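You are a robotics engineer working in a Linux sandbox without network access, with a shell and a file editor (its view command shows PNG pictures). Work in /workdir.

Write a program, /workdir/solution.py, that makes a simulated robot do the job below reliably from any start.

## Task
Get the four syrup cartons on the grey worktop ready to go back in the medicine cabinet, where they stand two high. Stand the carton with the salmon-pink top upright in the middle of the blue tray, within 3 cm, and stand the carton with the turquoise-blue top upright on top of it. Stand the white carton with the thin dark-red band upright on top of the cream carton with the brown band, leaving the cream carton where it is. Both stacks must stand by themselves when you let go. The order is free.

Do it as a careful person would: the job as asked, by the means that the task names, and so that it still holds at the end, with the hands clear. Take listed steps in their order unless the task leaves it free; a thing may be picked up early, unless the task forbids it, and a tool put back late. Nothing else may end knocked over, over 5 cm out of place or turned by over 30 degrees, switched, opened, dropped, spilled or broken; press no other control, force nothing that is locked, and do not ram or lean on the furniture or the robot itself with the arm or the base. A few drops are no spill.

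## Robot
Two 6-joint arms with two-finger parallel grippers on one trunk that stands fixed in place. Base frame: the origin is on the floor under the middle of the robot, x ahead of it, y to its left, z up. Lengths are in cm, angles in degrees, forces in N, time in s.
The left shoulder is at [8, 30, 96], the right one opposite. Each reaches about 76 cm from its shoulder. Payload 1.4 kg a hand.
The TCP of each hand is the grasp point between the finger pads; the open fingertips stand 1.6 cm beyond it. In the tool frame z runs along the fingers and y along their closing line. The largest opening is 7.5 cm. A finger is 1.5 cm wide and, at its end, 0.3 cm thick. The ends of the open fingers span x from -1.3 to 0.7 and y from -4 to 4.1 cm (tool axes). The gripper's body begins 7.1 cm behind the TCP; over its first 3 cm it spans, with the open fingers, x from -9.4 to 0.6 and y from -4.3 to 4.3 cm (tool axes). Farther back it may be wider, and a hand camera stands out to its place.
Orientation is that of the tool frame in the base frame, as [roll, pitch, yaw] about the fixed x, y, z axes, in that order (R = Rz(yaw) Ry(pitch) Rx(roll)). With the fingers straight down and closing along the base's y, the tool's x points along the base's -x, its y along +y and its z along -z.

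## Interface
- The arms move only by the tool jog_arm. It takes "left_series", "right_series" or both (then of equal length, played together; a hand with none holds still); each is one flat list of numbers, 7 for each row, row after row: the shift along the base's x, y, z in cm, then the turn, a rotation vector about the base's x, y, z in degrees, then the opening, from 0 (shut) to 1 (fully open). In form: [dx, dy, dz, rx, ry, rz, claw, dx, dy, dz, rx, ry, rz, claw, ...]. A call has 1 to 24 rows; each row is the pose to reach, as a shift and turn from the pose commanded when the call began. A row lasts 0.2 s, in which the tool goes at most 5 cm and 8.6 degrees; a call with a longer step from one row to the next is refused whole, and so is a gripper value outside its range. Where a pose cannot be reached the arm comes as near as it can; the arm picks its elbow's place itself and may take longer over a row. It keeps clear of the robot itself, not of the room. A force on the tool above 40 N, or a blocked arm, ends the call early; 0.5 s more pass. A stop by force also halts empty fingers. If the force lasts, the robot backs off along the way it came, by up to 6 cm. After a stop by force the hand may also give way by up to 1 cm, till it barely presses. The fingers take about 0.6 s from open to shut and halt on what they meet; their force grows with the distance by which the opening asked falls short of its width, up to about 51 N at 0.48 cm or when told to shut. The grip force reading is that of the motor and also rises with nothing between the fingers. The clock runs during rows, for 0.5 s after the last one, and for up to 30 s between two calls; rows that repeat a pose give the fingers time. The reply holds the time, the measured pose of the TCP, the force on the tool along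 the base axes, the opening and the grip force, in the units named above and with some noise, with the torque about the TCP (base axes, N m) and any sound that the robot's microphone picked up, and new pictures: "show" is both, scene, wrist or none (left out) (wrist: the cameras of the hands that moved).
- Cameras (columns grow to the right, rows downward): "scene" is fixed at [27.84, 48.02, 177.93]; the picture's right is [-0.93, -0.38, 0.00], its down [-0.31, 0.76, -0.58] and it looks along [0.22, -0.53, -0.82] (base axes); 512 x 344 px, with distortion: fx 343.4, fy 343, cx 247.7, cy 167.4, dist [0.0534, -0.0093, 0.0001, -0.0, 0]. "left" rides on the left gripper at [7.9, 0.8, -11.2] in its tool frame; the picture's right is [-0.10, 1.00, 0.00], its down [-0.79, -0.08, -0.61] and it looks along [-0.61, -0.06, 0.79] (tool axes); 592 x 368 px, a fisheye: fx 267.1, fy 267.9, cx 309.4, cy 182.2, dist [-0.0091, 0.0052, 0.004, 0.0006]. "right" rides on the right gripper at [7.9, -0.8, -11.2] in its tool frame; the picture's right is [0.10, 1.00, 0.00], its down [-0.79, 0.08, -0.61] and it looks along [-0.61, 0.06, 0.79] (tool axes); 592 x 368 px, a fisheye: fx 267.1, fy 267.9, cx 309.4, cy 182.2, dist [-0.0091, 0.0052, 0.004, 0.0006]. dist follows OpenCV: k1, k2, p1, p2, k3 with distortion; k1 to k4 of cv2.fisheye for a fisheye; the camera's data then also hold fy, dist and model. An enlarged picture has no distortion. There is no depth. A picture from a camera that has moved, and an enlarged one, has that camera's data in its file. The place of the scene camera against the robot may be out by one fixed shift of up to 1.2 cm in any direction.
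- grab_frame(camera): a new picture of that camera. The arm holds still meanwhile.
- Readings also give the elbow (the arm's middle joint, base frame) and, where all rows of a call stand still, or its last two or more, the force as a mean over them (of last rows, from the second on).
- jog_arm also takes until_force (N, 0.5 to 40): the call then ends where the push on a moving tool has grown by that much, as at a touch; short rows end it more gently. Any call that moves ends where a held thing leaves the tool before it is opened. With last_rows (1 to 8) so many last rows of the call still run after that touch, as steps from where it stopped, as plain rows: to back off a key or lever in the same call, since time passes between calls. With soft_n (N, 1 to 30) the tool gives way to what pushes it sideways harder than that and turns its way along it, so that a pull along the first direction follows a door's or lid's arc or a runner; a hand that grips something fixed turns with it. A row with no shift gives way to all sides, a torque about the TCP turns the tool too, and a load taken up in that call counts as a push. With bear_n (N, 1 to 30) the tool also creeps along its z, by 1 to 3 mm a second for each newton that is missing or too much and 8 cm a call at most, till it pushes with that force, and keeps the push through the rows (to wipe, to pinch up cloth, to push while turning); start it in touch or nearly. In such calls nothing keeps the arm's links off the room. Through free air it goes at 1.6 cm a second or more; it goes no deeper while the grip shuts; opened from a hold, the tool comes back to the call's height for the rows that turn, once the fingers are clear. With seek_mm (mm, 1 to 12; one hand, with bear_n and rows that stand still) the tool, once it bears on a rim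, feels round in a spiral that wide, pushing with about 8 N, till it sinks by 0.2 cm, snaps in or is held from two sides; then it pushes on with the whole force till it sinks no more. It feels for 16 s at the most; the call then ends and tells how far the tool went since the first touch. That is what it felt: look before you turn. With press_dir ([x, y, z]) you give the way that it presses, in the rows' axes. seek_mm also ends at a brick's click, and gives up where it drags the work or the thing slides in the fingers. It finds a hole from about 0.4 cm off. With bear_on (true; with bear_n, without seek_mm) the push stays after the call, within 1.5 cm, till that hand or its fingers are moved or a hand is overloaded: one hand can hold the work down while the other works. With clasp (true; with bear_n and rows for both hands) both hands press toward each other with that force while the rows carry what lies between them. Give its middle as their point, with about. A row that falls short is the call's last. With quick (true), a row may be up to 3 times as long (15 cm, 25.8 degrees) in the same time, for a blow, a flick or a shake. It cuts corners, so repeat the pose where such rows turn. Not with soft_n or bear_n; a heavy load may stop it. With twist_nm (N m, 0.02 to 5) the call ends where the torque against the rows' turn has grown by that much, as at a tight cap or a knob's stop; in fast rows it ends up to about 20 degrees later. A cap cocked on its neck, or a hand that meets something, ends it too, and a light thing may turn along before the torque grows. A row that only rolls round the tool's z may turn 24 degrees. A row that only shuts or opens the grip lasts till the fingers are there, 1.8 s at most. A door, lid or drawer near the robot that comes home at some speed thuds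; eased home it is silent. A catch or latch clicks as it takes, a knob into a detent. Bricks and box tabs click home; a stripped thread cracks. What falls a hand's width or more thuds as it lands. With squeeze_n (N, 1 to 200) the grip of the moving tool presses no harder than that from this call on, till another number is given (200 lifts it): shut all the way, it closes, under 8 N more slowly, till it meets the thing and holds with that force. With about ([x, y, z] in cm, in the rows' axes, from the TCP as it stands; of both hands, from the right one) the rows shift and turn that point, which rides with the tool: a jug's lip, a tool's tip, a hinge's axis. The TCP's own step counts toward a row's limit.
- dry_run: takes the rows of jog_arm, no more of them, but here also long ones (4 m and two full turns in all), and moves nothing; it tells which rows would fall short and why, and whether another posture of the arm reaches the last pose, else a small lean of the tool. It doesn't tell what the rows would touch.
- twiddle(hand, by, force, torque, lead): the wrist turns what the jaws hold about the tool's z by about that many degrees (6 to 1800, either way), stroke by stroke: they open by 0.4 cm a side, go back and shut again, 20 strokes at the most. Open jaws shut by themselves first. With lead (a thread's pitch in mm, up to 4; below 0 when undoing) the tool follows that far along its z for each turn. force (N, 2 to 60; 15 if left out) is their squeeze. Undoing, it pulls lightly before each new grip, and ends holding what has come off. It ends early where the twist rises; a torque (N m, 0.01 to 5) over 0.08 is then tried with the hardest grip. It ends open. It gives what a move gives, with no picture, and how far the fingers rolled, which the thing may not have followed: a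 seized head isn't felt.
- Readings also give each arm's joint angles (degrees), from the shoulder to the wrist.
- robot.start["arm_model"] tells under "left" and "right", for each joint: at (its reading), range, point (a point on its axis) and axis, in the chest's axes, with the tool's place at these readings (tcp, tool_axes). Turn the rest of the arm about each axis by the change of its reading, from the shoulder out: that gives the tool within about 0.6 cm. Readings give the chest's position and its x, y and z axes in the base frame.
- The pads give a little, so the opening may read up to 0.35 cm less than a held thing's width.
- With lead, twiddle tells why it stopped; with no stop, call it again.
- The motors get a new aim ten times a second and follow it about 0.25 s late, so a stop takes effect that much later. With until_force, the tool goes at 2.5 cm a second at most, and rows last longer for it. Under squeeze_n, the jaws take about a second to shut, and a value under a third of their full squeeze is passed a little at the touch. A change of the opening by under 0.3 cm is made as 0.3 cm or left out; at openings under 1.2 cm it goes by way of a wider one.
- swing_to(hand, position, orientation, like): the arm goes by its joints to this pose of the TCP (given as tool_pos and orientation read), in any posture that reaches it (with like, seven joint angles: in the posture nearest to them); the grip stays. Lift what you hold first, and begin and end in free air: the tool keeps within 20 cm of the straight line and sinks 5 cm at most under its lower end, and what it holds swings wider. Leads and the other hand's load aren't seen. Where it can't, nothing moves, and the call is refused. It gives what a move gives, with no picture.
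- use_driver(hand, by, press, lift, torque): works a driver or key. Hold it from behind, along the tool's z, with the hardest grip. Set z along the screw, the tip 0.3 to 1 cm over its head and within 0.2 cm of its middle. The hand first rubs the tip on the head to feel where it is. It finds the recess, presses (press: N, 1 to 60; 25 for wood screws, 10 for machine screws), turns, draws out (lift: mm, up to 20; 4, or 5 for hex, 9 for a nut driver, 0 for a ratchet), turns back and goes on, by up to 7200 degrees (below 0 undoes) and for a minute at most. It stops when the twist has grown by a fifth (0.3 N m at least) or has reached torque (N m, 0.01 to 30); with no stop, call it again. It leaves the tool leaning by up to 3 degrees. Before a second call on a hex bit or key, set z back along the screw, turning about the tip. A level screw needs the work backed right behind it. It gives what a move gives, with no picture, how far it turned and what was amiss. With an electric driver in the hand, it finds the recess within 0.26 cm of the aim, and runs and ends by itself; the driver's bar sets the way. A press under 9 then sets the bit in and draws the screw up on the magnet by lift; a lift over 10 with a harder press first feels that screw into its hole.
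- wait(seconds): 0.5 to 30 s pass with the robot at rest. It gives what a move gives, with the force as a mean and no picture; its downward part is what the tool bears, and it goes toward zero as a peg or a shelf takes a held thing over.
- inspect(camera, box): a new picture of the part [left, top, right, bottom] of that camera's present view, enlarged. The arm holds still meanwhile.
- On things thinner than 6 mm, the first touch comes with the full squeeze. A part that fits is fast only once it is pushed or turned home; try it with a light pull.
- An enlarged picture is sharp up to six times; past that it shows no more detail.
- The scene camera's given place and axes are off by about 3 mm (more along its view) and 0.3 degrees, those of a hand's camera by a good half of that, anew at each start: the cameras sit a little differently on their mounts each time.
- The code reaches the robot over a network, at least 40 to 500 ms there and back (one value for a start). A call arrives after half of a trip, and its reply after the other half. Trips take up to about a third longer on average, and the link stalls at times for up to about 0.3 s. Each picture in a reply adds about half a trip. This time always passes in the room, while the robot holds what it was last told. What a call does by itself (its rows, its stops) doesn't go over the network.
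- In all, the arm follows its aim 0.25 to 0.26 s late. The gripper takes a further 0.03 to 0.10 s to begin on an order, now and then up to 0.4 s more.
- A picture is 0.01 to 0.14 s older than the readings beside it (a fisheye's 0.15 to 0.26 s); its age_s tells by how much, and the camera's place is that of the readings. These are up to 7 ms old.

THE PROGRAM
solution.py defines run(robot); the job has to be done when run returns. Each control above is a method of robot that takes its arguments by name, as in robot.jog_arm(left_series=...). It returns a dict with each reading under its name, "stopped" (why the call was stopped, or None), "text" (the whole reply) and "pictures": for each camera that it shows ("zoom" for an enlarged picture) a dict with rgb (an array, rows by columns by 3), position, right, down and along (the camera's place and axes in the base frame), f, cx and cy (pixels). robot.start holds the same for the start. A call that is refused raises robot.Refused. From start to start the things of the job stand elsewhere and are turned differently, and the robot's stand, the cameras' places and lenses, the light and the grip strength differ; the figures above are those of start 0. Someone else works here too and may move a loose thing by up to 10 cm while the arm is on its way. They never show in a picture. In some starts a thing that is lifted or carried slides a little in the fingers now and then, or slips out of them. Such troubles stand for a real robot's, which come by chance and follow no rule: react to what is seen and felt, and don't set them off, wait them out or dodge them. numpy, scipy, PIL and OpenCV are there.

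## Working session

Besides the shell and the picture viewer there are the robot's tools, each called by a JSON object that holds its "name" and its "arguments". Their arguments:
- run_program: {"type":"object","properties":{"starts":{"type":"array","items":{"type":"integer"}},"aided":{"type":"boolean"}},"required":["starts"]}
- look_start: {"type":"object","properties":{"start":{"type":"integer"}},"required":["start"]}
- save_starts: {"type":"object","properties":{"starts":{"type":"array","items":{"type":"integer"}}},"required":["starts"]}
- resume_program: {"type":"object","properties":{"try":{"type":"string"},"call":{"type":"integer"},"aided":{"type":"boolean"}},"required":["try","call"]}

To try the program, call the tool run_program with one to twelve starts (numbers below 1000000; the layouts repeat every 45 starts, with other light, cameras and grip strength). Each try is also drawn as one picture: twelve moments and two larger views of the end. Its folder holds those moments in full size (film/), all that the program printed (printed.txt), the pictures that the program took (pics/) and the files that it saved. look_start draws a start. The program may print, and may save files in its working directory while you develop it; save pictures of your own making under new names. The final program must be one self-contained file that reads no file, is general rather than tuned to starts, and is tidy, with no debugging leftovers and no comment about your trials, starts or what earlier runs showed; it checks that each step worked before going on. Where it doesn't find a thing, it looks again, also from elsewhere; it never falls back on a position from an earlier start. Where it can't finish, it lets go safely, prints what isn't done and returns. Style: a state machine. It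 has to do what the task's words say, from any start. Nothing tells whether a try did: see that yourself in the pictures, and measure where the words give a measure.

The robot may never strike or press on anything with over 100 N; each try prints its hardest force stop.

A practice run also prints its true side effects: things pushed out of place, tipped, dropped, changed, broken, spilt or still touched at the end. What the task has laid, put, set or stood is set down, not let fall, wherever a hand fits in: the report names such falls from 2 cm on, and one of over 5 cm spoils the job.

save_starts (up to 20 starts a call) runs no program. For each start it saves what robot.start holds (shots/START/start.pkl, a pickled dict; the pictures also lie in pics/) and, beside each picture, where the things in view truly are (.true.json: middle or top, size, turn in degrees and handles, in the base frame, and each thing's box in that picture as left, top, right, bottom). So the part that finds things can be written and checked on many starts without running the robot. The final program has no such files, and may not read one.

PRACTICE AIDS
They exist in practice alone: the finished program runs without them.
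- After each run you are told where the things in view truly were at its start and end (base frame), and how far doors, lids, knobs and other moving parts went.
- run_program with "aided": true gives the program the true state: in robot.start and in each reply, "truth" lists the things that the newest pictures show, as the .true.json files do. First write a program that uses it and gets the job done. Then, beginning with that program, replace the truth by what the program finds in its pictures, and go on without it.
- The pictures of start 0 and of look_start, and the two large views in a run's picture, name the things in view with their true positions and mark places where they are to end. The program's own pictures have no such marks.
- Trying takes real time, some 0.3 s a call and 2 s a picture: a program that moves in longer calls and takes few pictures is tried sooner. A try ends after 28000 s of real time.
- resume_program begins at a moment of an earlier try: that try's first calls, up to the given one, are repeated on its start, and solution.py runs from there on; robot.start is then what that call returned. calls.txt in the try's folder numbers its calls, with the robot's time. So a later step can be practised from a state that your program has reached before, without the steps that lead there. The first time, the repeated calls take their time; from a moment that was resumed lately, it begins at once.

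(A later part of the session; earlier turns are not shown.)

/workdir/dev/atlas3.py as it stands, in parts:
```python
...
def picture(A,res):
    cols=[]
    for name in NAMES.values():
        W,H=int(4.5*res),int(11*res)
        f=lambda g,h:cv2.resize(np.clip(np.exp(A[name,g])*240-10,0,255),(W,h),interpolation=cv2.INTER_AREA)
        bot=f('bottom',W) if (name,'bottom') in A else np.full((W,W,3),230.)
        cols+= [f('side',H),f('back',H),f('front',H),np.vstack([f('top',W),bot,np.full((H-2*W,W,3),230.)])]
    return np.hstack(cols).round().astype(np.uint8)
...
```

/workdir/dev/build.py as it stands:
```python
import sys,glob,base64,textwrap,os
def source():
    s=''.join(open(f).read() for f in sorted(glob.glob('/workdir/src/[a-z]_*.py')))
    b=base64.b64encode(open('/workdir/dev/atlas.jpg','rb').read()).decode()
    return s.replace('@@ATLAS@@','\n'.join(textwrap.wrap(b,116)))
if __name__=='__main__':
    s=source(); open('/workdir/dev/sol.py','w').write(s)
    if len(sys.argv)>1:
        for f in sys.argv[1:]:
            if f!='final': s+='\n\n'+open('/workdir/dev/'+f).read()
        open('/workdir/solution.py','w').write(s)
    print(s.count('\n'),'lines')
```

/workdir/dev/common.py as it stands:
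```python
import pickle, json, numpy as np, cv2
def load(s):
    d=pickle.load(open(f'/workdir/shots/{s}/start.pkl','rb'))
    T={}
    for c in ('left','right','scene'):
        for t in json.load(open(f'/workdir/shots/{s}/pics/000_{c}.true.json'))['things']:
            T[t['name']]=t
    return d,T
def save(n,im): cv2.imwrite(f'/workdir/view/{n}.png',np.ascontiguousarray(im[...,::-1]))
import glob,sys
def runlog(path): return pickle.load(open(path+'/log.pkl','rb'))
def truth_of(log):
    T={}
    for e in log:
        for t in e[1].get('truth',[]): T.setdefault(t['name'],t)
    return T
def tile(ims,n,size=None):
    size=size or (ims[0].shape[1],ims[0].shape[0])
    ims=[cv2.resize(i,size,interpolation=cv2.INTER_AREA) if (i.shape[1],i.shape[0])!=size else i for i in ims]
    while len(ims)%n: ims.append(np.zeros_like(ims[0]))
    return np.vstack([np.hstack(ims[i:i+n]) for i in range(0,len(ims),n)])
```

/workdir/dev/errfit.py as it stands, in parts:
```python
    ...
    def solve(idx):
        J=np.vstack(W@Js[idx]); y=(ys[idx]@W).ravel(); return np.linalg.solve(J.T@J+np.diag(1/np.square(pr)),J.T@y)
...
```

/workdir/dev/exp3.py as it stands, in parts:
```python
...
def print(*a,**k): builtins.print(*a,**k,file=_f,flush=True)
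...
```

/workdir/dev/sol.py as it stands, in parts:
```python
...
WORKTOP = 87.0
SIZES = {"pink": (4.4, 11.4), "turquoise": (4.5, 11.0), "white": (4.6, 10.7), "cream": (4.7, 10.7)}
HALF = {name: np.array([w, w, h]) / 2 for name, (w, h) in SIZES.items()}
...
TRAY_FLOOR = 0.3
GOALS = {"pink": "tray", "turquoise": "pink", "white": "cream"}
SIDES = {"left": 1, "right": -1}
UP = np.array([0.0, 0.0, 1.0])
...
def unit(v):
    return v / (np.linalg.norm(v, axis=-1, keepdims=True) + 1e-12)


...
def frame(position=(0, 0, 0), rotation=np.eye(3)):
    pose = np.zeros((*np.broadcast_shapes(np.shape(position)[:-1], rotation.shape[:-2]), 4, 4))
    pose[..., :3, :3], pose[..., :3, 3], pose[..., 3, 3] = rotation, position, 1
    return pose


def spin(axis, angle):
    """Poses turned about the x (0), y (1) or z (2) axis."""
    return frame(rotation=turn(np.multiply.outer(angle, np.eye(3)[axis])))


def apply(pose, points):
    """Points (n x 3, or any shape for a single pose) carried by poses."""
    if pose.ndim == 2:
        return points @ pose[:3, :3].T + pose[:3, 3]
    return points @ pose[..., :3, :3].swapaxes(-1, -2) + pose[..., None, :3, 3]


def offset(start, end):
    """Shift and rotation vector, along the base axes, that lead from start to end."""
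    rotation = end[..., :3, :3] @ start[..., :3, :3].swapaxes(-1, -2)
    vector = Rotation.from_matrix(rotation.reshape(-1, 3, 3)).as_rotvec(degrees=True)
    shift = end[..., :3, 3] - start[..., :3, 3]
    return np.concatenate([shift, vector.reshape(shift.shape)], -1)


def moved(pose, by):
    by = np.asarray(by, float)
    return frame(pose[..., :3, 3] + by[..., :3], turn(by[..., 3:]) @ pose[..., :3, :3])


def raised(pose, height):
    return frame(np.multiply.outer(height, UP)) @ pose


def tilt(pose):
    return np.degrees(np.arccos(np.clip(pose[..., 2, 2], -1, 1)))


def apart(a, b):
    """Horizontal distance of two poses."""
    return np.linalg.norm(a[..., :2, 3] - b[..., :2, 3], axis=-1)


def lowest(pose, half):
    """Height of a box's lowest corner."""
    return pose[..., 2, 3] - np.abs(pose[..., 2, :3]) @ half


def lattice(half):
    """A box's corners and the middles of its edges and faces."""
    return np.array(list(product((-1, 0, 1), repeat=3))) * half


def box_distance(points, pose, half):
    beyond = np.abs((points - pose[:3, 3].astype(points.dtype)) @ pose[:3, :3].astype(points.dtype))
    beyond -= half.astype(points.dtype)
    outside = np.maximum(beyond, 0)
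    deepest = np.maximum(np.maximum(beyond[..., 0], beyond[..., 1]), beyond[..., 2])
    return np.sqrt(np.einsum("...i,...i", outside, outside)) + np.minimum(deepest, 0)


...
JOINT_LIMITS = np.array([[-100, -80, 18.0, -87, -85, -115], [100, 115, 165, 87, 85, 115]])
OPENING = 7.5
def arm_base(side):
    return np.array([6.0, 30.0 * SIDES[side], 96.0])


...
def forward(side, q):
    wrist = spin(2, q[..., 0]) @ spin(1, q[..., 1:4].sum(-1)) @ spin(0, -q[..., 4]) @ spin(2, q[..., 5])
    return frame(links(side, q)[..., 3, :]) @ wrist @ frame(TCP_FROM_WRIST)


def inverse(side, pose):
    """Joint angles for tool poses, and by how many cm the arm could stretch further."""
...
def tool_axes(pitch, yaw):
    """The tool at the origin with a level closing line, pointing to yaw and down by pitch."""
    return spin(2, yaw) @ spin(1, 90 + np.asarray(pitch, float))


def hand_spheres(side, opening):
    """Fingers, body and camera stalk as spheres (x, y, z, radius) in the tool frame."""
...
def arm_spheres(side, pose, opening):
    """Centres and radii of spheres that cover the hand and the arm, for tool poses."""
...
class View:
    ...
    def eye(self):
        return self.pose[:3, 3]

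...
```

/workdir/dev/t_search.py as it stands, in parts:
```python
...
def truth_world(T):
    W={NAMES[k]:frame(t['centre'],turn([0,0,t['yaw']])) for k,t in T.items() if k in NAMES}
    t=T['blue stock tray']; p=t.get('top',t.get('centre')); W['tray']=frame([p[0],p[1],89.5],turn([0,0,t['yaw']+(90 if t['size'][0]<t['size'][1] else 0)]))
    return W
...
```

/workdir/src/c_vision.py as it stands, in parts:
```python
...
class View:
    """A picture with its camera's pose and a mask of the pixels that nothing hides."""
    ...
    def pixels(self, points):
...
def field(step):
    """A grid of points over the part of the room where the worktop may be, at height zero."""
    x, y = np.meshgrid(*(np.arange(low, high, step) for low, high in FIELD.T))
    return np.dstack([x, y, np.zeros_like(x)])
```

```bash
cd /workdir && cat > src/d_belief.py <<'EOF'


# ---------------------------------------------------------------- belief

SCENE_SIGMA = np.array([0.55, 0.55, 0.55, 0.2, 0.2, 0.2])
JOINT_SIGMA = np.array([1.0, 1.0, 2.0, 3.0, 3.0, 4.0])
WANDER_SIGMA = np.array([0.15, 0.15, 0.15, 0.35, 0.35, 0.35])
RESTING = np.array([1.0, 1.0, 0.03, 0.1, 0.1, 6.0])
IN_HAND = np.array([0.5, 0.4, 0.5, 2.5, 4.0, 2.5])


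class Belief:
    """Kalman filter over the things' poses and the errors of the scene camera and of the arms.

    An arm's error is an offset of each joint, a shift of its base, and a small rest that wanders
    as it moves. A held carton's pose is kept in the frame of the tool.
    """

    def __init__(self):
        arm = np.r_[JOINT_SIGMA, [0.3] * 3, WANDER_SIGMA]
        sigmas = {"scene": SCENE_SIGMA, **dict.fromkeys(SIDES, arm), **dict.fromkeys(HALF, RESTING)}
        ends = np.cumsum([len(sigma) for sigma in sigmas.values()])
        self.part = {key: np.arange(end - len(sigma), end) for (key, sigma), end in zip(sigmas.items(), ends)}
        self.state, self.spread = np.zeros(ends[-1]), np.diag(np.concatenate(list(sigmas.values())) ** 2)
        self.read, self.anchor, self.holder = {}, {}, {}

    def loosen(self, index, sigma, memory=1.0):
        self.state[index] *= memory
        self.spread[index] *= memory
        self.spread[:, index] *= memory
        self.spread[index, index] += np.square(sigma)

    def arm_read(self, side, pose):
        way = offset(self.read.get(side, pose), pose)
        memory = np.exp(-np.linalg.norm(way[:3]) / 25 - np.linalg.norm(way[3:]) / 60)
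        fresh = np.sqrt(1 - memory ** 2)
        self.loosen(self.part[side][9:], fresh * WANDER_SIGMA, memory)
        self.loosen(self.part[side][:6], fresh * 0.1 * JOINT_SIGMA)
        for name, holder in self.holder.items():
            if holder == side:
                self.loosen(self.part[name], fresh * 0.2 * IN_HAND)
        self.read[side] = pose

    def put(self, name, pose, sigma, holder=None):
        """Start afresh on a thing, at rest or in a hand."""
        self.anchor[name] = np.linalg.inv(self.tool(holder)) @ pose if holder else pose
        self.holder[name] = holder
        self.loosen(self.part[name], sigma, 0)

    def forget(self, name):
        self.anchor.pop(name, None)
        self.holder.pop(name, None)

    def tool(self, side, state=None, read=None):
        """Where the tool truly is when it is read at a pose."""
        error = (self.state if state is None else state)[..., self.part[side]]
        read = self.read[side] if read is None else read
        q = inverse(side, read)[0]
        pose = forward(side, q + error[..., :6]) @ np.linalg.inv(forward(side, q)) @ read
        return frame(error[..., 6:9]) @ pose @ moved(np.eye(4), error[..., 9:])

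    def reading_for(self, side, poses):
        read = poses
        for _ in range(4):
            read = moved(read, offset(self.tool(side, read=read), poses))
        return read

    def pose(self, name, state=None):
        state = self.state if state is None else state
        pose = moved(self.anchor[name], state[..., self.part[name]])
        return self.tool(self.holder[name], state) @ pose if self.holder[name] else pose

    def world(self):
        return {name: self.pose(name) for name in self.anchor}

    def camera(self, view, state=None):
        state = self.state if state is None else state
        if view.camera == "scene":
            return moved(view.given, state[..., self.part["scene"]])
        return self.tool(view.camera, state) @ np.linalg.inv(self.read[view.camera]) @ view.given

    def expect(self, view, name):
        """Where a thing should appear in a view, how that depends on the state, and its covariance."""
        states = self.state + 1e-3 * np.eye(len(self.state) + 1, len(self.state), -1)
        cameras = self.camera(view, states)
        poses = cameras[0] @ np.linalg.inv(cameras) @ self.pose(name, states)
        jacobian = offset(poses[0], poses[1:]).T / 1e-3
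        return poses[0], jacobian, jacobian @ self.spread @ jacobian.T

    def take(self, view, name, fit):
        """Take a measurement in, unless it is too far from what was expected."""
        expected, jacobian, spread = self.expect(view, name)
        ray = expected[:3, 3] - view.eye
        floor = block_diag((0.05 + 0.0005 * np.linalg.norm(ray)) ** 2 * np.eye(3) + 0.006 ** 2 * np.outer(ray, ray),
                           0.5 ** 2 * np.eye(3))
        gain = np.linalg.solve(np.eye(6) + fit.information @ (floor + spread), fit.information)
        error = offset(expected, fit.pose)
        if error @ gain @ error > 40:
            return False
        cross = self.spread @ jacobian.T
        self.state += cross @ gain @ error
        self.spread -= cross @ gain @ cross.T
        self.spread = (self.spread + self.spread.T) / 2
        return True
EOF
cat > src/e_plan.py <<'EOF'


# ---------------------------------------------------------------- planning

PARKED = {side: frame([24, 31 * sign, 106]) @ tool_axes(65, 0) for side, sign in SIDES.items()}
QUARTERS = spin(2, np.arange(0, 360, 90))
EXTRA_MOVE = 12.0
NO_WAY = 1e3


@dataclass
class Move:
    """Carry a carton: grip is the tool in its frame, target its pose as it touches down."""
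    cost: float
    name: str
    side: str
    grip: np.ndarray
    target: np.ndarray
    support: str | None


def upright(pose, name, height):
    """The carton stood up on a surface of that height, on the spot where its foot is."""
    foot = apply(pose, -UP * HALF[name])
    yaw = np.degrees(np.arctan2(pose[1, 0] - pose[0, 1], pose[0, 0] + pose[1, 1]))
    return frame([*foot[:2], height + HALF[name][2]]) @ spin(2, yaw)


def surface(world, support):
    if support in SIZES:
        return world[support][2, 3] + HALF[support][2]
    return WORKTOP + (TRAY_FLOOR if support == "tray" else 0)


def stands_on(world, name, support, within):
    pose = world[name]
    return (tilt(pose) < 5 and apart(pose, world[support]) < within
            and abs(lowest(pose, HALF[name]) - surface(world, support)) < 1)


def finished(world):
    """The cartons that stand where they belong."""
    done = set()
    for name, support in GOALS.items():
        if name in world and support in world and (support in done or support not in GOALS):
            if stands_on(world, name, support, 2.8 if support == "tray" else 1.5):
                done.add(name)
    return done


def tray_walls(tray):
    length, width, height = HALF["tray"]
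    return [(tray @ frame(sign * np.array(place)), np.array(half)) for sign in (-1, 1) for place, half in (
        ([length - 0.5, 0, 0], [0.5, width, height]), ([0, width - 0.5, 0], [length, 0.5, height]))]


def obstacles(world, side, *skip):
    """The boxes that an arm has to miss: cartons, the tray's walls and the other arm, parked."""
    other = (frame([10, -31 * SIDES[side], 110]), np.array([18.0, 7, 25]))
    return [(world[name], HALF[name]) for name in SIZES if name not in skip] + tray_walls(world["tray"]) + [other]


def gap(points, radii, boxes, floor=WORKTOP):
    """The least distance of each set of spheres from the boxes and the worktop."""
    points = np.float32(points)
    distance = points[..., 2] - floor
    for pose, half in boxes:
        distance = np.minimum(distance, box_distance(points, pose, half))
    return (distance - radii).min(-1)


def shortfall(value, wanted):
    return np.maximum(wanted - value, 0) ** 2


def joint_room(q):
    """Degrees to the nearest stop; the stretched elbow's is left to the slack."""
    return np.minimum(np.delete(q - JOINT_LIMITS[0], 2, -1).min(-1), (JOINT_LIMITS[1] - q).min(-1))


def drawn_in(side, tools, slack=0.1):
    """The tool poses, drawn back between the fingers as far as the arm's length demands."""
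    back = unit(np.cross(UP, tools[..., :3, 1]))
    for _ in range(6):
        tools = frame(1.2 * np.maximum(slack - inverse(side, tools)[1], 0)[..., None] * back) @ tools
    return tools


def lifted(side, tools, heights):
    return drawn_in(side, raised(tools, heights))


def grip_table(name):
    """Grips from behind a carton's x axis, as tool poses in its frame, and what each costs."""
    pitch, short, below = np.array(list(product((3, 7, 11, 15, 20, 25, 32, 42, 55, 70), (0, 0.6, 1.2), (1.5, 2.5, 3.5)))).T
    grips = frame(np.c_[-short, 0 * short, HALF[name][2] - below]) @ tool_axes(pitch, 0)
    return grips, 2 * short ** 2 + 0.3 * (3.5 - below) ** 2 + ((pitch - 32) / 35) ** 2


def stance_costs(side, name, poses, grips, boxes):
    """The cost of holding a carton at each pose by each grip, and of rising from there."""
    tools = poses[:, None] @ grips
    q, slack = inverse(side, tools)
    room = joint_room(q)
    ok = (slack > 0.15) & (room > 4)
    costs = np.full(ok.shape, NO_WAY)
    if ok.any():
        rise = lifted(side, tools[ok], np.array([[0.0], [3.0], [7.0]]))
        foot = apply(rise @ np.linalg.inv(grips)[np.nonzero(ok)[1]], lattice(HALF[name])[::3])
        clear = np.minimum(gap(*arm_spheres(side, rise, OPENING), boxes), gap(foot, -0.5, boxes, 0)).min(0)
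        costs[ok] = (3 * shortfall(clear, 2.5) + NO_WAY * (clear < 0.3) + shortfall(slack[ok], 1.5)
                     + 0.02 * shortfall(room[ok], 15) + (q[ok, 4] / 45) ** 2 + (q[ok, 5] / 70) ** 2)
    return costs


def goal_spots(world, name):
    """Places for a carton's foot and their costs; in the tray also some short of the middle."""
    support = GOALS[name]
    middle = np.array([*world[support][:2, 3], surface(world, support)])
    spots = [(middle, 0)]
    if support == "tray":
        for side, short in product(SIDES, (1.2, 2.2)):
            spots.append((middle + short * unit((arm_base(side) - middle) * [1, 1, 0]), short ** 2))
    return spots


def goal_poses(world, name, side, spot):
    """Ways to set a carton down on a spot: turned, and leaning back a little where reach is short."""
    way = spot - arm_base(side)
    yaws = np.degrees(np.arctan2(way[1], way[0])) + np.arange(-60, 61, 12)
    costs = np.zeros(len(yaws))
    if GOALS[name] in SIZES:
        square = offset(np.eye(4), world[GOALS[name]])[5]
        yaws = np.r_[yaws, square + np.arange(0, 360, 90)]
        costs = 1.5 * np.abs(np.sin(np.radians(2 * (yaws - square))))
    leans, edge = np.array([0.0, 4, 8]), HALF[name] * [1, 0, 1]
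    poses = frame(spot) @ spin(2, yaws)[:, None] @ frame(-edge * [1, 0, 0]) @ spin(1, -leans) @ frame(edge)
    return poses.reshape(-1, 4, 4), (costs[:, None] + 0.4 * leans + 0.1 * leans ** 2).ravel()


class Planner:
    """Searches the order of work, the hands, the grips and stops on the way for the least risk."""

    def __init__(self, world):
        known = [world[name][:2, 3] for name in SIZES] + list(apply(world["tray"], lattice(HALF["tray"]))[:, :2])
        spots = field(3.0).reshape(-1, 3)
        self.worktop = spots[Delaunay(known).find_simplex(spots[:, :2]) >= 0] + UP * WORKTOP

    @staticmethod
    def takes(world, name, side, held):
        """The grips that this hand can get: (tool in the turned carton, the turn, cost) each."""
        if held:
            grips = QUARTERS.swapaxes(1, 2) @ held.grip
            quarter = np.argmax(grips[:, 1, 1])
            return grips[[quarter]], QUARTERS[[quarter]], np.array([0 if side == held.side else NO_WAY])
        grips, own = grip_table(name)
        costs = stance_costs(side, name, world[name] @ QUARTERS, grips, obstacles(world, side, name))
        loaded = any(stands_on(world, other, name, 4) for other in SIZES)
        return grips, QUARTERS[costs.argmin(0)], costs.min(0) + own + NO_WAY * loaded

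    def carries(self, world, name, poses, support, held):
        """For each pose of the carton, the cheapest move that brings it there."""
        moves = {}
        for side in SIDES:
            grips, turns, costs = self.takes(world, name, side, held)
            grips, turns, costs = (a[costs < NO_WAY] for a in (grips, turns, costs))
            if len(costs):
                targets, extra = poses(side)
                costs = costs + extra[:, None] + stance_costs(side, name, targets, grips, obstacles(world, side, name, support))
                moves[side] = [Move(costs[i, k], name, side, turns[k] @ grips[k], targets[i] @ turns[k].T, support)
                               for i, k in enumerate(costs.argmin(1))]
        return moves

    def direct(self, world, name, spot, held=None):
        moves = self.carries(world, name, lambda side: goal_poses(world, name, side, spot), GOALS[name], held)
        return min(sum(moves.values(), []), key=lambda move: move.cost, default=None)

    def stops(self, world, name, held=None):
        """Moves of a carton to free places on the worktop, cheapest first, one for each pose."""
        spots = self.worktop + UP * HALF[name][2]
        others = [(pose, HALF[other]) for other, pose in world.items() if other != name]
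        room = gap(spots[:, None] - UP * 3, 3.2, others, 0)
        spots, room = spots[room > 2], room[room > 2]
        poses = (frame(spots)[:, None] @ spin(2, np.arange(-90, 90, 22.5))).reshape(-1, 4, 4)
        extra = np.repeat(EXTRA_MOVE + 0.3 * shortfall(room, 5), 8)
        moves = sum(self.carries(world, name, lambda side: (poses, extra), None, held).values(), [])
        return sorted((move for move in moves if move.cost < NO_WAY), key=lambda move: move.cost)
EOF
cd dev && python build.py && cat > t_plan.py <<'EOF'
from t_search import *
def after(world,m): return {**world,m.name:upright(m.target,m.name,surface(world,m.support))}
def search(P,world,bound=NO_WAY):
    done=finished(world)
    if len(done)==3: return 0,[]
    best=(bound,None)
    for name,sup in GOALS.items():
        if name in done or (sup in GOALS and sup not in done): continue
        for spot,c in goal_spots(world,name):
            if c>=best[0]: continue
            m=P.direct(world,name,spot)
            if m is None or m.cost+c>=best[0]: continue
            r,ms=search(P,after(world,m),best[0]-m.cost-c)
            if ms is not None: best=(r+m.cost+c,[m]+ms)
    return best
def show(m,W):
    t=m.target@m.grip; return f"{m.name[:2]} {m.side[0]} c{m.cost:.0f} p{np.degrees(np.arcsin(-m.grip[2,2])):.0f} s{np.hypot(*m.grip[:2,3]):.1f} b{HALF[m.name][2]-m.grip[2,3]:.1f} l{tilt(m.target):.0f}"+(f" o{apart(upright(m.target,m.name,0),W['tray']):.1f}" if m.support=='tray' else '')+('' if m.support else ' STOP')
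if __name__=='__main__':
  for s in range(int(sys.argv[1]),45,2):
    W=truth_world(load(s)[1]); t0=time.time()
    if len(W)<5: print(s,'missing',list(W)); continue
    P=Planner(W); c,ms=search(P,W)
    print(s,f'{c:.0f}',' | '.join(show(m,W) for m in ms or []),f'{time.time()-t0:.1f}s',flush=True)
    if ms is None:
        for n in ('pink','turquoise','white'): print('    ',n,[f'{P.takes(W,n,h,None)[2].min():.0f}' for h in SIDES],end='')
        print()
EOF
python t_plan.py 0 > /tmp/a.txt & python t_plan.py 1 > /tmp/b.txt; wait; cat /tmp/a.txt /tmp/b.txt
```

```text
885 lines
0 36 wh l c0 p32 s0.0 b3.5 l0 | pi r c15 p15 s1.2 b2.5 l4 o2.2 | tu r c16 p11 s0.6 b1.5 l8 0.9s
2 26 pi r c4 p11 s0.6 b1.5 l0 o2.2 | tu r c14 p11 s0.6 b1.5 l8 | wh l c2 p42 s0.0 b3.5 l0 1.5s
4 26 pi r c10 p20 s1.2 b3.5 l4 o2.2 | tu r c11 p11 s1.2 b1.5 l4 | wh l c1 p32 s0.0 b3.5 l0 1.4s
6 13 wh l c0 p42 s0.0 b3.5 l0 | pi r c4 p15 s0.0 b2.5 l0 o1.2 | tu r c7 p11 s0.6 b1.5 l4 2.4s
8 30 pi r c24 p55 s0.0 b1.5 l8 o2.2 | tu r c0 p25 s0.0 b3.5 l0 | wh r c1 p32 s0.0 b3.5 l0 1.4s
10 5 pi l c1 p25 s0.0 b3.5 l0 o0.0 | tu r c2 p20 s0.0 b3.5 l0 | wh l c2 p42 s0.0 b2.5 l0 2.0s
12 50 pi l c29 p25 s0.6 b1.5 l8 o2.2 | tu l c15 p11 s0.6 b1.5 l8 | wh l c1 p55 s0.0 b3.5 l0 0.7s
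14 5 pi r c4 p32 s0.0 b1.5 l0 o0.0 | wh l c1 p32 s0.0 b3.5 l0 | tu r c0 p20 s0.0 b2.5 l0 0.9s
16 9 pi r c5 p32 s0.6 b1.5 l0 o1.2 | tu r c2 p20 s0.0 b3.5 l0 | wh r c1 p32 s0.0 b3.5 l0 2.0s
18 21 pi r c3 p11 s0.6 b1.5 l0 o2.2 | tu r c13 p11 s0.6 b1.5 l8 | wh r c0 p25 s0.0 b3.5 l0 1.5s
20 8 pi r c1 p32 s0.0 b2.5 l0 o1.2 | tu r c4 p20 s0.6 b3.5 l0 | wh l c1 p25 s0.0 b3.5 l0 2.0s
22 17 pi r c8 p20 s0.0 b1.5 l0 o2.2 | tu r c4 p11 s0.6 b1.5 l0 | wh l c0 p32 s0.0 b3.5 l0 1.7s
24 20 pi r c9 p7 s0.0 b1.5 l0 o2.2 | tu l c4 p11 s0.6 b1.5 l0 | wh l c1 p25 s0.0 b3.5 l0 1.8s
26 11 pi r c2 p15 s0.0 b2.5 l0 o1.2 | tu r c7 p11 s0.0 b1.5 l4 | wh r c1 p42 s0.0 b3.5 l0 2.4s
28 46 pi r c26 p25 s0.0 b1.5 l8 o2.2 | tu r c15 p11 s1.2 b1.5 l4 | wh r c0 p32 s0.0 b3.5 l0 1.0s
30 26 pi l c4 p11 s0.6 b1.5 l0 o2.2 | tu l c14 p11 s0.6 b1.5 l8 | wh l c3 p55 s0.0 b1.5 l0 1.5s
32 6 wh l c4 p55 s0.0 b3.5 l0 | pi r c2 p32 s0.0 b2.5 l0 o0.0 | tu r c0 p25 s0.0 b3.5 l0 2.4s
34 13 pi r c4 p25 s0.6 b1.5 l0 o2.2 | tu r c4 p11 s0.6 b1.5 l0 | wh r c1 p25 s0.0 b3.5 l0 1.8s
36 6 pi r c2 p25 s0.6 b3.5 l0 o0.0 | wh l c1 p25 s0.0 b3.5 l0 | tu r c3 p15 s0.0 b2.5 l0 2.3s
38 15 pi r c9 p25 s0.6 b3.5 l0 o1.2 | tu l c4 p15 s0.0 b2.5 l0 | wh r c0 p32 s0.0 b3.5 l0 2.7s
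40 4 pi r c1 p42 s0.0 b3.5 l0 o0.0 | tu r c2 p25 s0.0 b3.5 l0 | wh r c2 p55 s0.0 b3.5 l0 1.8s
42 14 pi r c4 p20 s0.6 b3.5 l0 o2.2 | tu r c6 p11 s0.6 b1.5 l0 | wh l c0 p32 s0.0 b3.5 l0 2.4s
44 1000  0.3s
     pink ['1000', '13']     turquoise ['1000', '2']     white ['0', '2']
1 26 pi r c6 p11 s0.6 b1.5 l0 o2.2 | tu r c15 p11 s0.6 b1.5 l8 | wh l c0 p32 s0.0 b3.5 l0 1.6s
3 5 pi l c1 p42 s0.0 b3.5 l0 o0.0 | tu l c3 p15 s0.0 b1.5 l0 | wh l c1 p55 s0.0 b3.5 l0 2.9s
5 15 pi r c1 p15 s0.0 b2.5 l0 o2.2 | tu r c8 p11 s0.6 b1.5 l4 | wh l c0 p32 s0.0 b3.5 l0 2.0s
7 8 pi r c2 p25 s0.0 b3.5 l0 o1.2 | tu r c4 p15 s0.6 b2.5 l0 | wh l c0 p42 s0.0 b3.5 l0 2.2s
9 18 pi r c3 p15 s0.6 b2.5 l0 o2.2 | tu r c10 p11 s1.2 b1.5 l4 | wh r c0 p32 s0.0 b3.5 l0 1.5s
11 1000  1.1s
     pink ['1', '2']     turquoise ['1000', '0']     white ['0', '5']
13 16 pi r c13 p32 s0.0 b1.5 l4 o1.2 | tu r c2 p15 s0.0 b2.5 l0 | wh l c0 p32 s0.0 b3.5 l0 1.1s
15 34 wh l c1 p42 s0.0 b3.5 l0 | pi r c14 p20 s1.2 b3.5 l4 o2.2 | tu r c14 p11 s0.6 b1.5 l8 1.1s
17 7 pi r c1 p20 s0.0 b2.5 l0 o1.2 | wh l c1 p42 s0.0 b3.5 l0 | tu r c4 p11 s0.6 b1.5 l0 2.3s
19 11 pi r c1 p15 s0.0 b2.5 l0 o1.2 | tu r c8 p11 s0.0 b1.5 l4 | wh l c1 p42 s0.0 b3.5 l0 2.0s
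21 20 pi r c10 p25 s1.2 b1.5 l0 o2.2 | tu r c5 p11 s0.0 b1.5 l0 | wh l c0 p32 s0.0 b3.5 l0 1.7s
23 11 pi r c1 p15 s0.0 b2.5 l0 o1.2 | tu r c7 p11 s0.0 b1.5 l4 | wh r c2 p32 s0.0 b3.5 l0 1.5s
25 15 pi r c2 p15 s0.0 b2.5 l0 o2.2 | tu r c8 p11 s0.6 b1.5 l4 | wh l c0 p32 s0.0 b3.5 l0 1.2s
27 2 pi l c1 p32 s0.0 b2.5 l0 o0.0 | wh l c1 p42 s0.0 b3.5 l0 | tu l c0 p25 s0.0 b3.5 l0 2.1s
29 4 pi r c1 p32 s0.0 b1.5 l0 o0.0 | tu r c1 p25 s0.0 b3.5 l0 | wh r c1 p42 s0.0 b3.5 l0 1.7s
31 19 pi r c7 p25 s0.6 b1.5 l4 o2.2 | tu r c6 p11 s0.0 b1.5 l4 | wh l c1 p42 s0.0 b3.5 l0 1.7s
33 1000  0.2s
     pink ['4', '4']     turquoise ['4', '0']     white ['0', '1000']
35 1000  0.2s
     pink ['1000', '1000']     turquoise ['1000', '1']     white ['1', '1']
37 17 wh l c0 p32 s0.0 b3.5 l0 | pi r c3 p15 s0.6 b2.5 l0 o2.2 | tu r c9 p11 s0.6 b1.5 l4 1.4s
39 11 pi r c1 p15 s0.0 b2.5 l0 o1.2 | tu r c8 p11 s0.6 b1.5 l4 | wh l c1 p42 s0.0 b3.5 l0 1.6s
41 1000  0.3s
     pink ['6', '1']     turquoise ['11', '1']     white ['0', '0']
43 31 pi r c13 p20 s1.2 b1.5 l4 o2.2 | tu r c13 p11 s0.6 b1.5 l8 | wh r c0 p32 s0.0 b3.5 l0 2.4s
```

```bash
cd /workdir/dev && cat > plot.py <<'EOF'
from t_plan import *
COL={'pink':(255,120,130),'turquoise':(40,180,200),'white':(150,30,60),'cream':(190,160,60),'tray':(30,90,220)}
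K=5
def px(p): p=np.asarray(p); return np.stack([(35-p[...,1])*K,(100-p[...,0])*K],-1).round().astype(np.int32)
def draw(W,title,spots=(),tools=()):
    im=np.full((int(72*K),int(95*K),3),255,np.uint8)
    for h in SIDES:
        for r in (70,75): cv2.circle(im,px(arm_base(h)).tolist(),r*K,(200,200,200))
    for n,T in W.items(): cv2.polylines(im,[cv2.convexHull(px(apply(T,lattice(HALF[n]))))],True,COL[n],2)
    cv2.circle(im,px(W['tray'][:3,3]).tolist(),3*K,COL['tray'])
    for p in spots: cv2.circle(im,px(p).tolist(),1,(0,150,0))
    for side,T in tools:
        c,r=arm_spheres(side,T,7.5)
        for a,b in zip(c,r): cv2.circle(im,px(a).tolist(),int(b*K),(0,0,0) if a[2]-b<99 else (170,170,170))
    cv2.putText(im,title,(5,20),0,.6,(0,0,0),2); im[-1]=im[:,-1]=0; return im
if __name__=='__main__':
    ims=[]
    for s in map(int,sys.argv[1:]):
        T=load(s)[1]; W=truth_world(T); P=Planner(W); im=draw(W,f"{s} "+' '.join(f'{np.linalg.norm((W["tray"][:3,3]-arm_base(h))[:2]):.1f}' for h in SIDES),P.worktop)
        d=T.get('top supply chest drawer')
        if d: x=d['centre'][0]-21; cv2.line(im,px([x,30,0]).tolist(),px([x,-55,0]).tolist(),(220,220,220))
        ims.append(im)
    save('a',tile(ims,3))
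EOF
python plot.py 11 33 35 41 44 8 12 28 0
```

```text
(no output)
```

View /workdir/view/a.png

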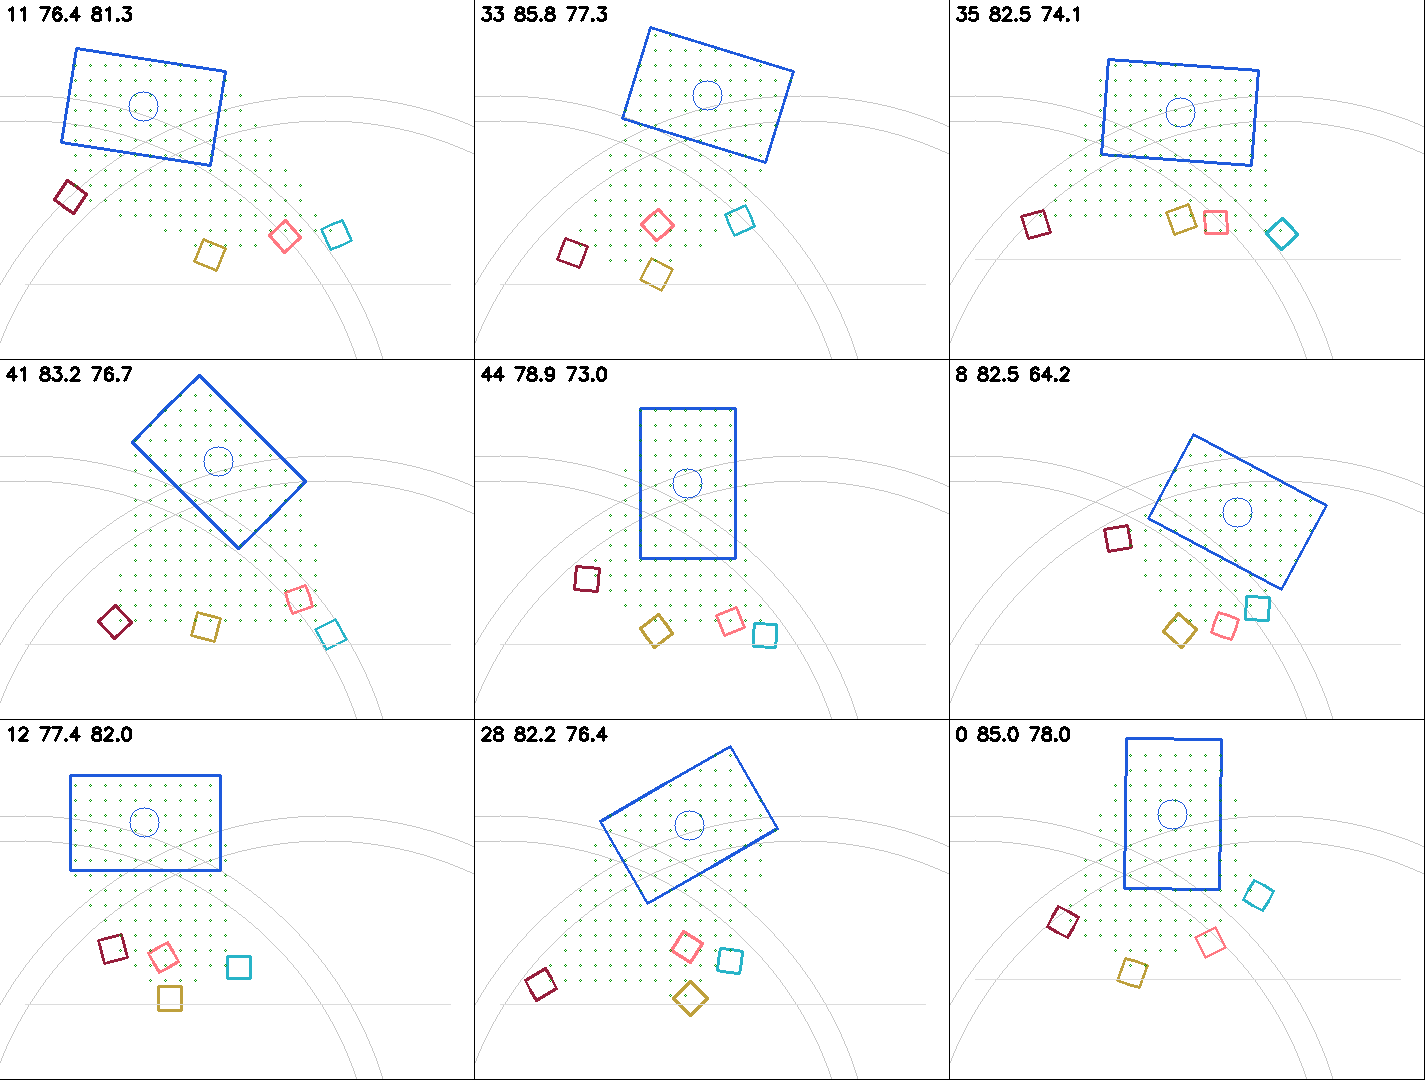

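```bash
cd /workdir/dev && cat carve.py exp3.py && python - <<'EOF'
from t_search import *
for p in sorted(glob.glob('../runs/007_*'))[:2]:
    L=runlog(p); print([(t,list(r.get('pictures',{}))) for t,r,_ in L])
EOF
```

```text
from handerr import *
D=pickle.load(open('hand.pkl','rb')); SE=pickle.load(open('scene_err.pkl','rb'))
xs,ys,zs=np.arange(-16,12,.2),np.arange(-10,10.01,.2),np.arange(-28,3,.2)
G=np.stack(np.meshgrid(xs,ys,zs,indexing='ij'),-1).astype(np.float32); ims=[]
res={}
for hand in('left','right'):
  empty=np.zeros(G.shape[:3]); n=0
  for path,i,h,q,Tr,Tt,H,qq,nn in D:
    if '007' not in path or nn<2 or qq<45 or h!=hand: continue
    L=runlog(path); pic=L[i+1][1]['pictures']['zoom']
    bg=[r['pictures']['zoom'] for t,r,_ in L if t=='bg' and r['pictures']['zoom']['cx']==pic['cx'] and r['pictures']['zoom']['cy']==pic['cy']][0]
    a,b=(cv2.GaussianBlur(np.log(p['rgb'].astype(np.float32)+10),(0,0),.7) for p in(pic,bg))
    d=a-b; d=d-np.median(d); free=(np.abs(d).max(2)<.25)&(b.mean(2)>np.log(105))&(a.mean(2)>np.log(100))
    v=View(pic); X=about(v.eye,SE[path][:6])@Tt
    uv=v.pixels(apply(X,G.reshape(len(xs),-1,3)))
    empty+=cv2.remap(free.astype(np.uint8),uv,None,cv2.INTER_NEAREST).reshape(empty.shape); n+=1
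    im=pic['rgb'].copy()
    for p in ([0,3.9,1.6],[0,-3.9,1.6],[7.9,.8*(1 if h=='left' else -1),-11.3]):
        cv2.circle(im,tuple(int(c) for c in v.pixels(apply(X,np.array(p)))),2,(255,0,0),-1)
    ims.append(im)
  occ=empty<=2; print(hand,n); res[hand]=occ
out=[]
for h,occ in res.items():
    row=[]
    for ax,(u,w) in ((1,(xs,zs)),(0,(ys,zs))):
        im=np.uint8(255-np.clip(occ.sum(ax)*4+(occ.any(ax))*70,0,255)); im=cv2.cvtColor(cv2.resize(im,None,fx=4,fy=4,interpolation=0),cv2.COLOR_GRAY2RGB)
        for t in range(-28,14,2):
            r=int((t-u[0])*20+2); c=int((t-w[0])*20+2); col=(255,0,0) if t==0 else (0,160,255)
            cv2.line(im,(0,r),(im.shape[1],r),col,1); cv2.line(im,(c,0),(c,im.shape[0]),col,1)
            cv2.putText(im,str(t),(2,r),0,.4,(255,0,0)); cv2.putText(im,str(t),(c,10),0,.4,(255,0,0))
        row.append(im)
    out.append(np.vstack(row))
save('a',np.hstack(out)); save('b',tile(ims[::3][:12],4,(400,270))); pickle.dump((xs,ys,zs,res),open('hull.pkl','wb'))
import builtins
_f=open('log.txt','w')
def print(*a,**k): builtins.print(*a,**k,file=_f,flush=True)
def run(robot):
    g=Rig(robot); g.park()
    rng=np.random.default_rng(int(abs(g.sc['position'][0]*100)))
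    for n,t in list(g.T.items()):
        if 'carton' in n: g.zoom(t['centre'],90,n)
    cs=np.array([t['centre'] for n,t in g.T.items() if 'carton' in n])
    for h,y in SIDE.items():
        poses=[]
        while len(poses)<6:
            c=cs[rng.integers(4)]; yaw=rng.uniform(-75,35)*y; pitch=rng.uniform(25,65); d=rng.uniform(3,16)
            R=tool(pitch,yaw); roll=rng.uniform(-70,70)*(len(poses)%2)
            R=R@Rot.from_euler('z',roll,degrees=True).as_matrix()
            p=np.array([c[0]-d*np.cos(np.radians(yaw)),c[1]-d*np.sin(np.radians(yaw)),rng.uniform(107,110)+4*(abs(roll)>20)])
            p0,R0=poses[-1] if poses else g.cmd[h]; rv=Rot.from_matrix(R@R0.T).as_rotvec()
            if p[0]>34 and p[1]*y>-12 and np.linalg.norm(rv)<2 and all(ik(h,p0+(p-p0)*t,Rot.from_rotvec(rv*t).as_matrix()@R0)[0] for t in np.linspace(0,1,12)): poses.append((p,R))
        for p,R in poses: g.zoom(p-R[:,2]*9,190,'bg')
        for p,R in poses:
            g.go(h,p,R,show='wrist'); g.zoom(p-R[:,2]*9,190,'gripper')
        g.go(h,[38,26*y,112],tool(45,0)); g.go(h,[24,31*y,106],tool(65,0))
    g.save()
[('start', ['scene', 'right', 'left']), ('go left', []), ('go left', []), ('go right', []), ('go right', []), ('vitamin C syrup carton', ['zoom']), ('multivitamin carton', ['zoom']), ('allergy syrup carton', ['zoom']), ('cough syrup carton', ['zoom']), ('bg', ['zoom']), ('bg', ['zoom']), ('bg', ['zoom']), ('bg', ['zoom']), ('bg', ['zoom']), ('bg', ['zoom']), ('go left', ['left']), ('gripper', ['zoom']), ('go left', ['left']), ('gripper', ['zoom']), ('go left', ['left']), ('gripper', ['zoom']), ('go left', ['left']), ('gripper', ['zoom']), ('go left', ['left']), ('gripper', ['zoom']), ('go left', ['left']), ('gripper', ['zoom']), ('go left', []), ('go left', []), ('bg', ['zoom']), ('bg',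 ['zoom']), ('bg', ['zoom']), ('bg', ['zoom']), ('bg', ['zoom']), ('bg', ['zoom']), ('go right', ['right']), ('gripper', ['zoom']), ('go right', ['right']), ('gripper', ['zoom']), ('go right', ['right']), ('gripper', ['zoom']), ('go right', ['right']), ('gripper', ['zoom']), ('go right', ['right']), ('gripper', ['zoom']), ('go right', ['right']), ('gripper', ['zoom']), ('go right', []), ('go right', [])]
[('start', ['scene', 'right', 'left']), ('go left', []), ('go left', []), ('go right', []), ('go right', []), ('vitamin C syrup carton', ['zoom']), ('multivitamin carton', ['zoom']), ('allergy syrup carton', ['zoom']), ('cough syrup carton', ['zoom']), ('bg', ['zoom']), ('bg', ['zoom']), ('bg', ['zoom']), ('bg', ['zoom']), ('bg', ['zoom']), ('bg', ['zoom']), ('go left', ['left']), ('gripper', ['zoom']), ('go left', ['left']), ('gripper', ['zoom']), ('go left', ['left']), ('gripper', ['zoom']), ('go left', ['left']), ('gripper', ['zoom']), ('go left', ['left']), ('gripper', ['zoom']), ('go left', ['left']), ('gripper', ['zoom']), ('go left', []), ('go left', []), ('bg', ['zoom']), ('bg', ['zoom']), ('bg', ['zoom']), ('bg', ['zoom']), ('bg', ['zoom']), ('bg', ['zoom']), ('go right', ['right']), ('gripper', ['zoom']), ('go right', ['right']), ('gripper', ['zoom']), ('go right', ['right']), ('gripper', ['zoom']), ('go right', ['right']), ('gripper', ['zoom']), ('go right', ['right']), ('gripper', ['zoom']), ('go right', ['right']), ('gripper', ['zoom']), ('go right', []), ('go right', [])]
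```

```bash
cd /workdir/dev && python - <<'EOF'
from t_search import *
D=pickle.load(open('hand.pkl','rb')); SE=pickle.load(open('scene_err.pkl','rb')); C=[]
for path,i,h,q,Tr,Tt,H,qq,nn in D:
    if '007' not in path or nn<2 or qq<45: continue
    L=runlog(path); v=View('scene',L[i+1][1]['pictures']['zoom']); v.pose=moved(v.given,-SE[path][:6])
    d=unit(v.eye-Tt[:3,3])@Tt[:3,:3]; C.append((abs(d[0]),abs(d[1]),v,Tt,h))
ims=[]
for _,_,v,T,h in sorted(C,key=lambda c:-c[0])[:4]+sorted(C,key=lambda c:-c[1])[:2]:
    c=v.pixels(apply(T,np.array([-2,0,-6.]))); M=np.array([[2.2,0,256-2.2*c[0]],[0,2.2,256-2.2*c[1]]])
    im=cv2.warpAffine(np.uint8(255*(v.picture['rgb']/255)**.55),M,(512,512),flags=cv2.INTER_CUBIC)
    S=hand_spheres(h,7.5); P=apply(T,S[:,:3])
    for p,r in zip(v.pixels(P)@M[:,:2].T+M[:,2],S[:,3]*2.2*v.picture['f']/v.distance(P)): cv2.circle(im,p.round().astype(int).tolist(),int(r),(255,60,60),1)
    ims.append(im)
save('a',tile(ims,3))
EOF
```

```text
(no output)
```

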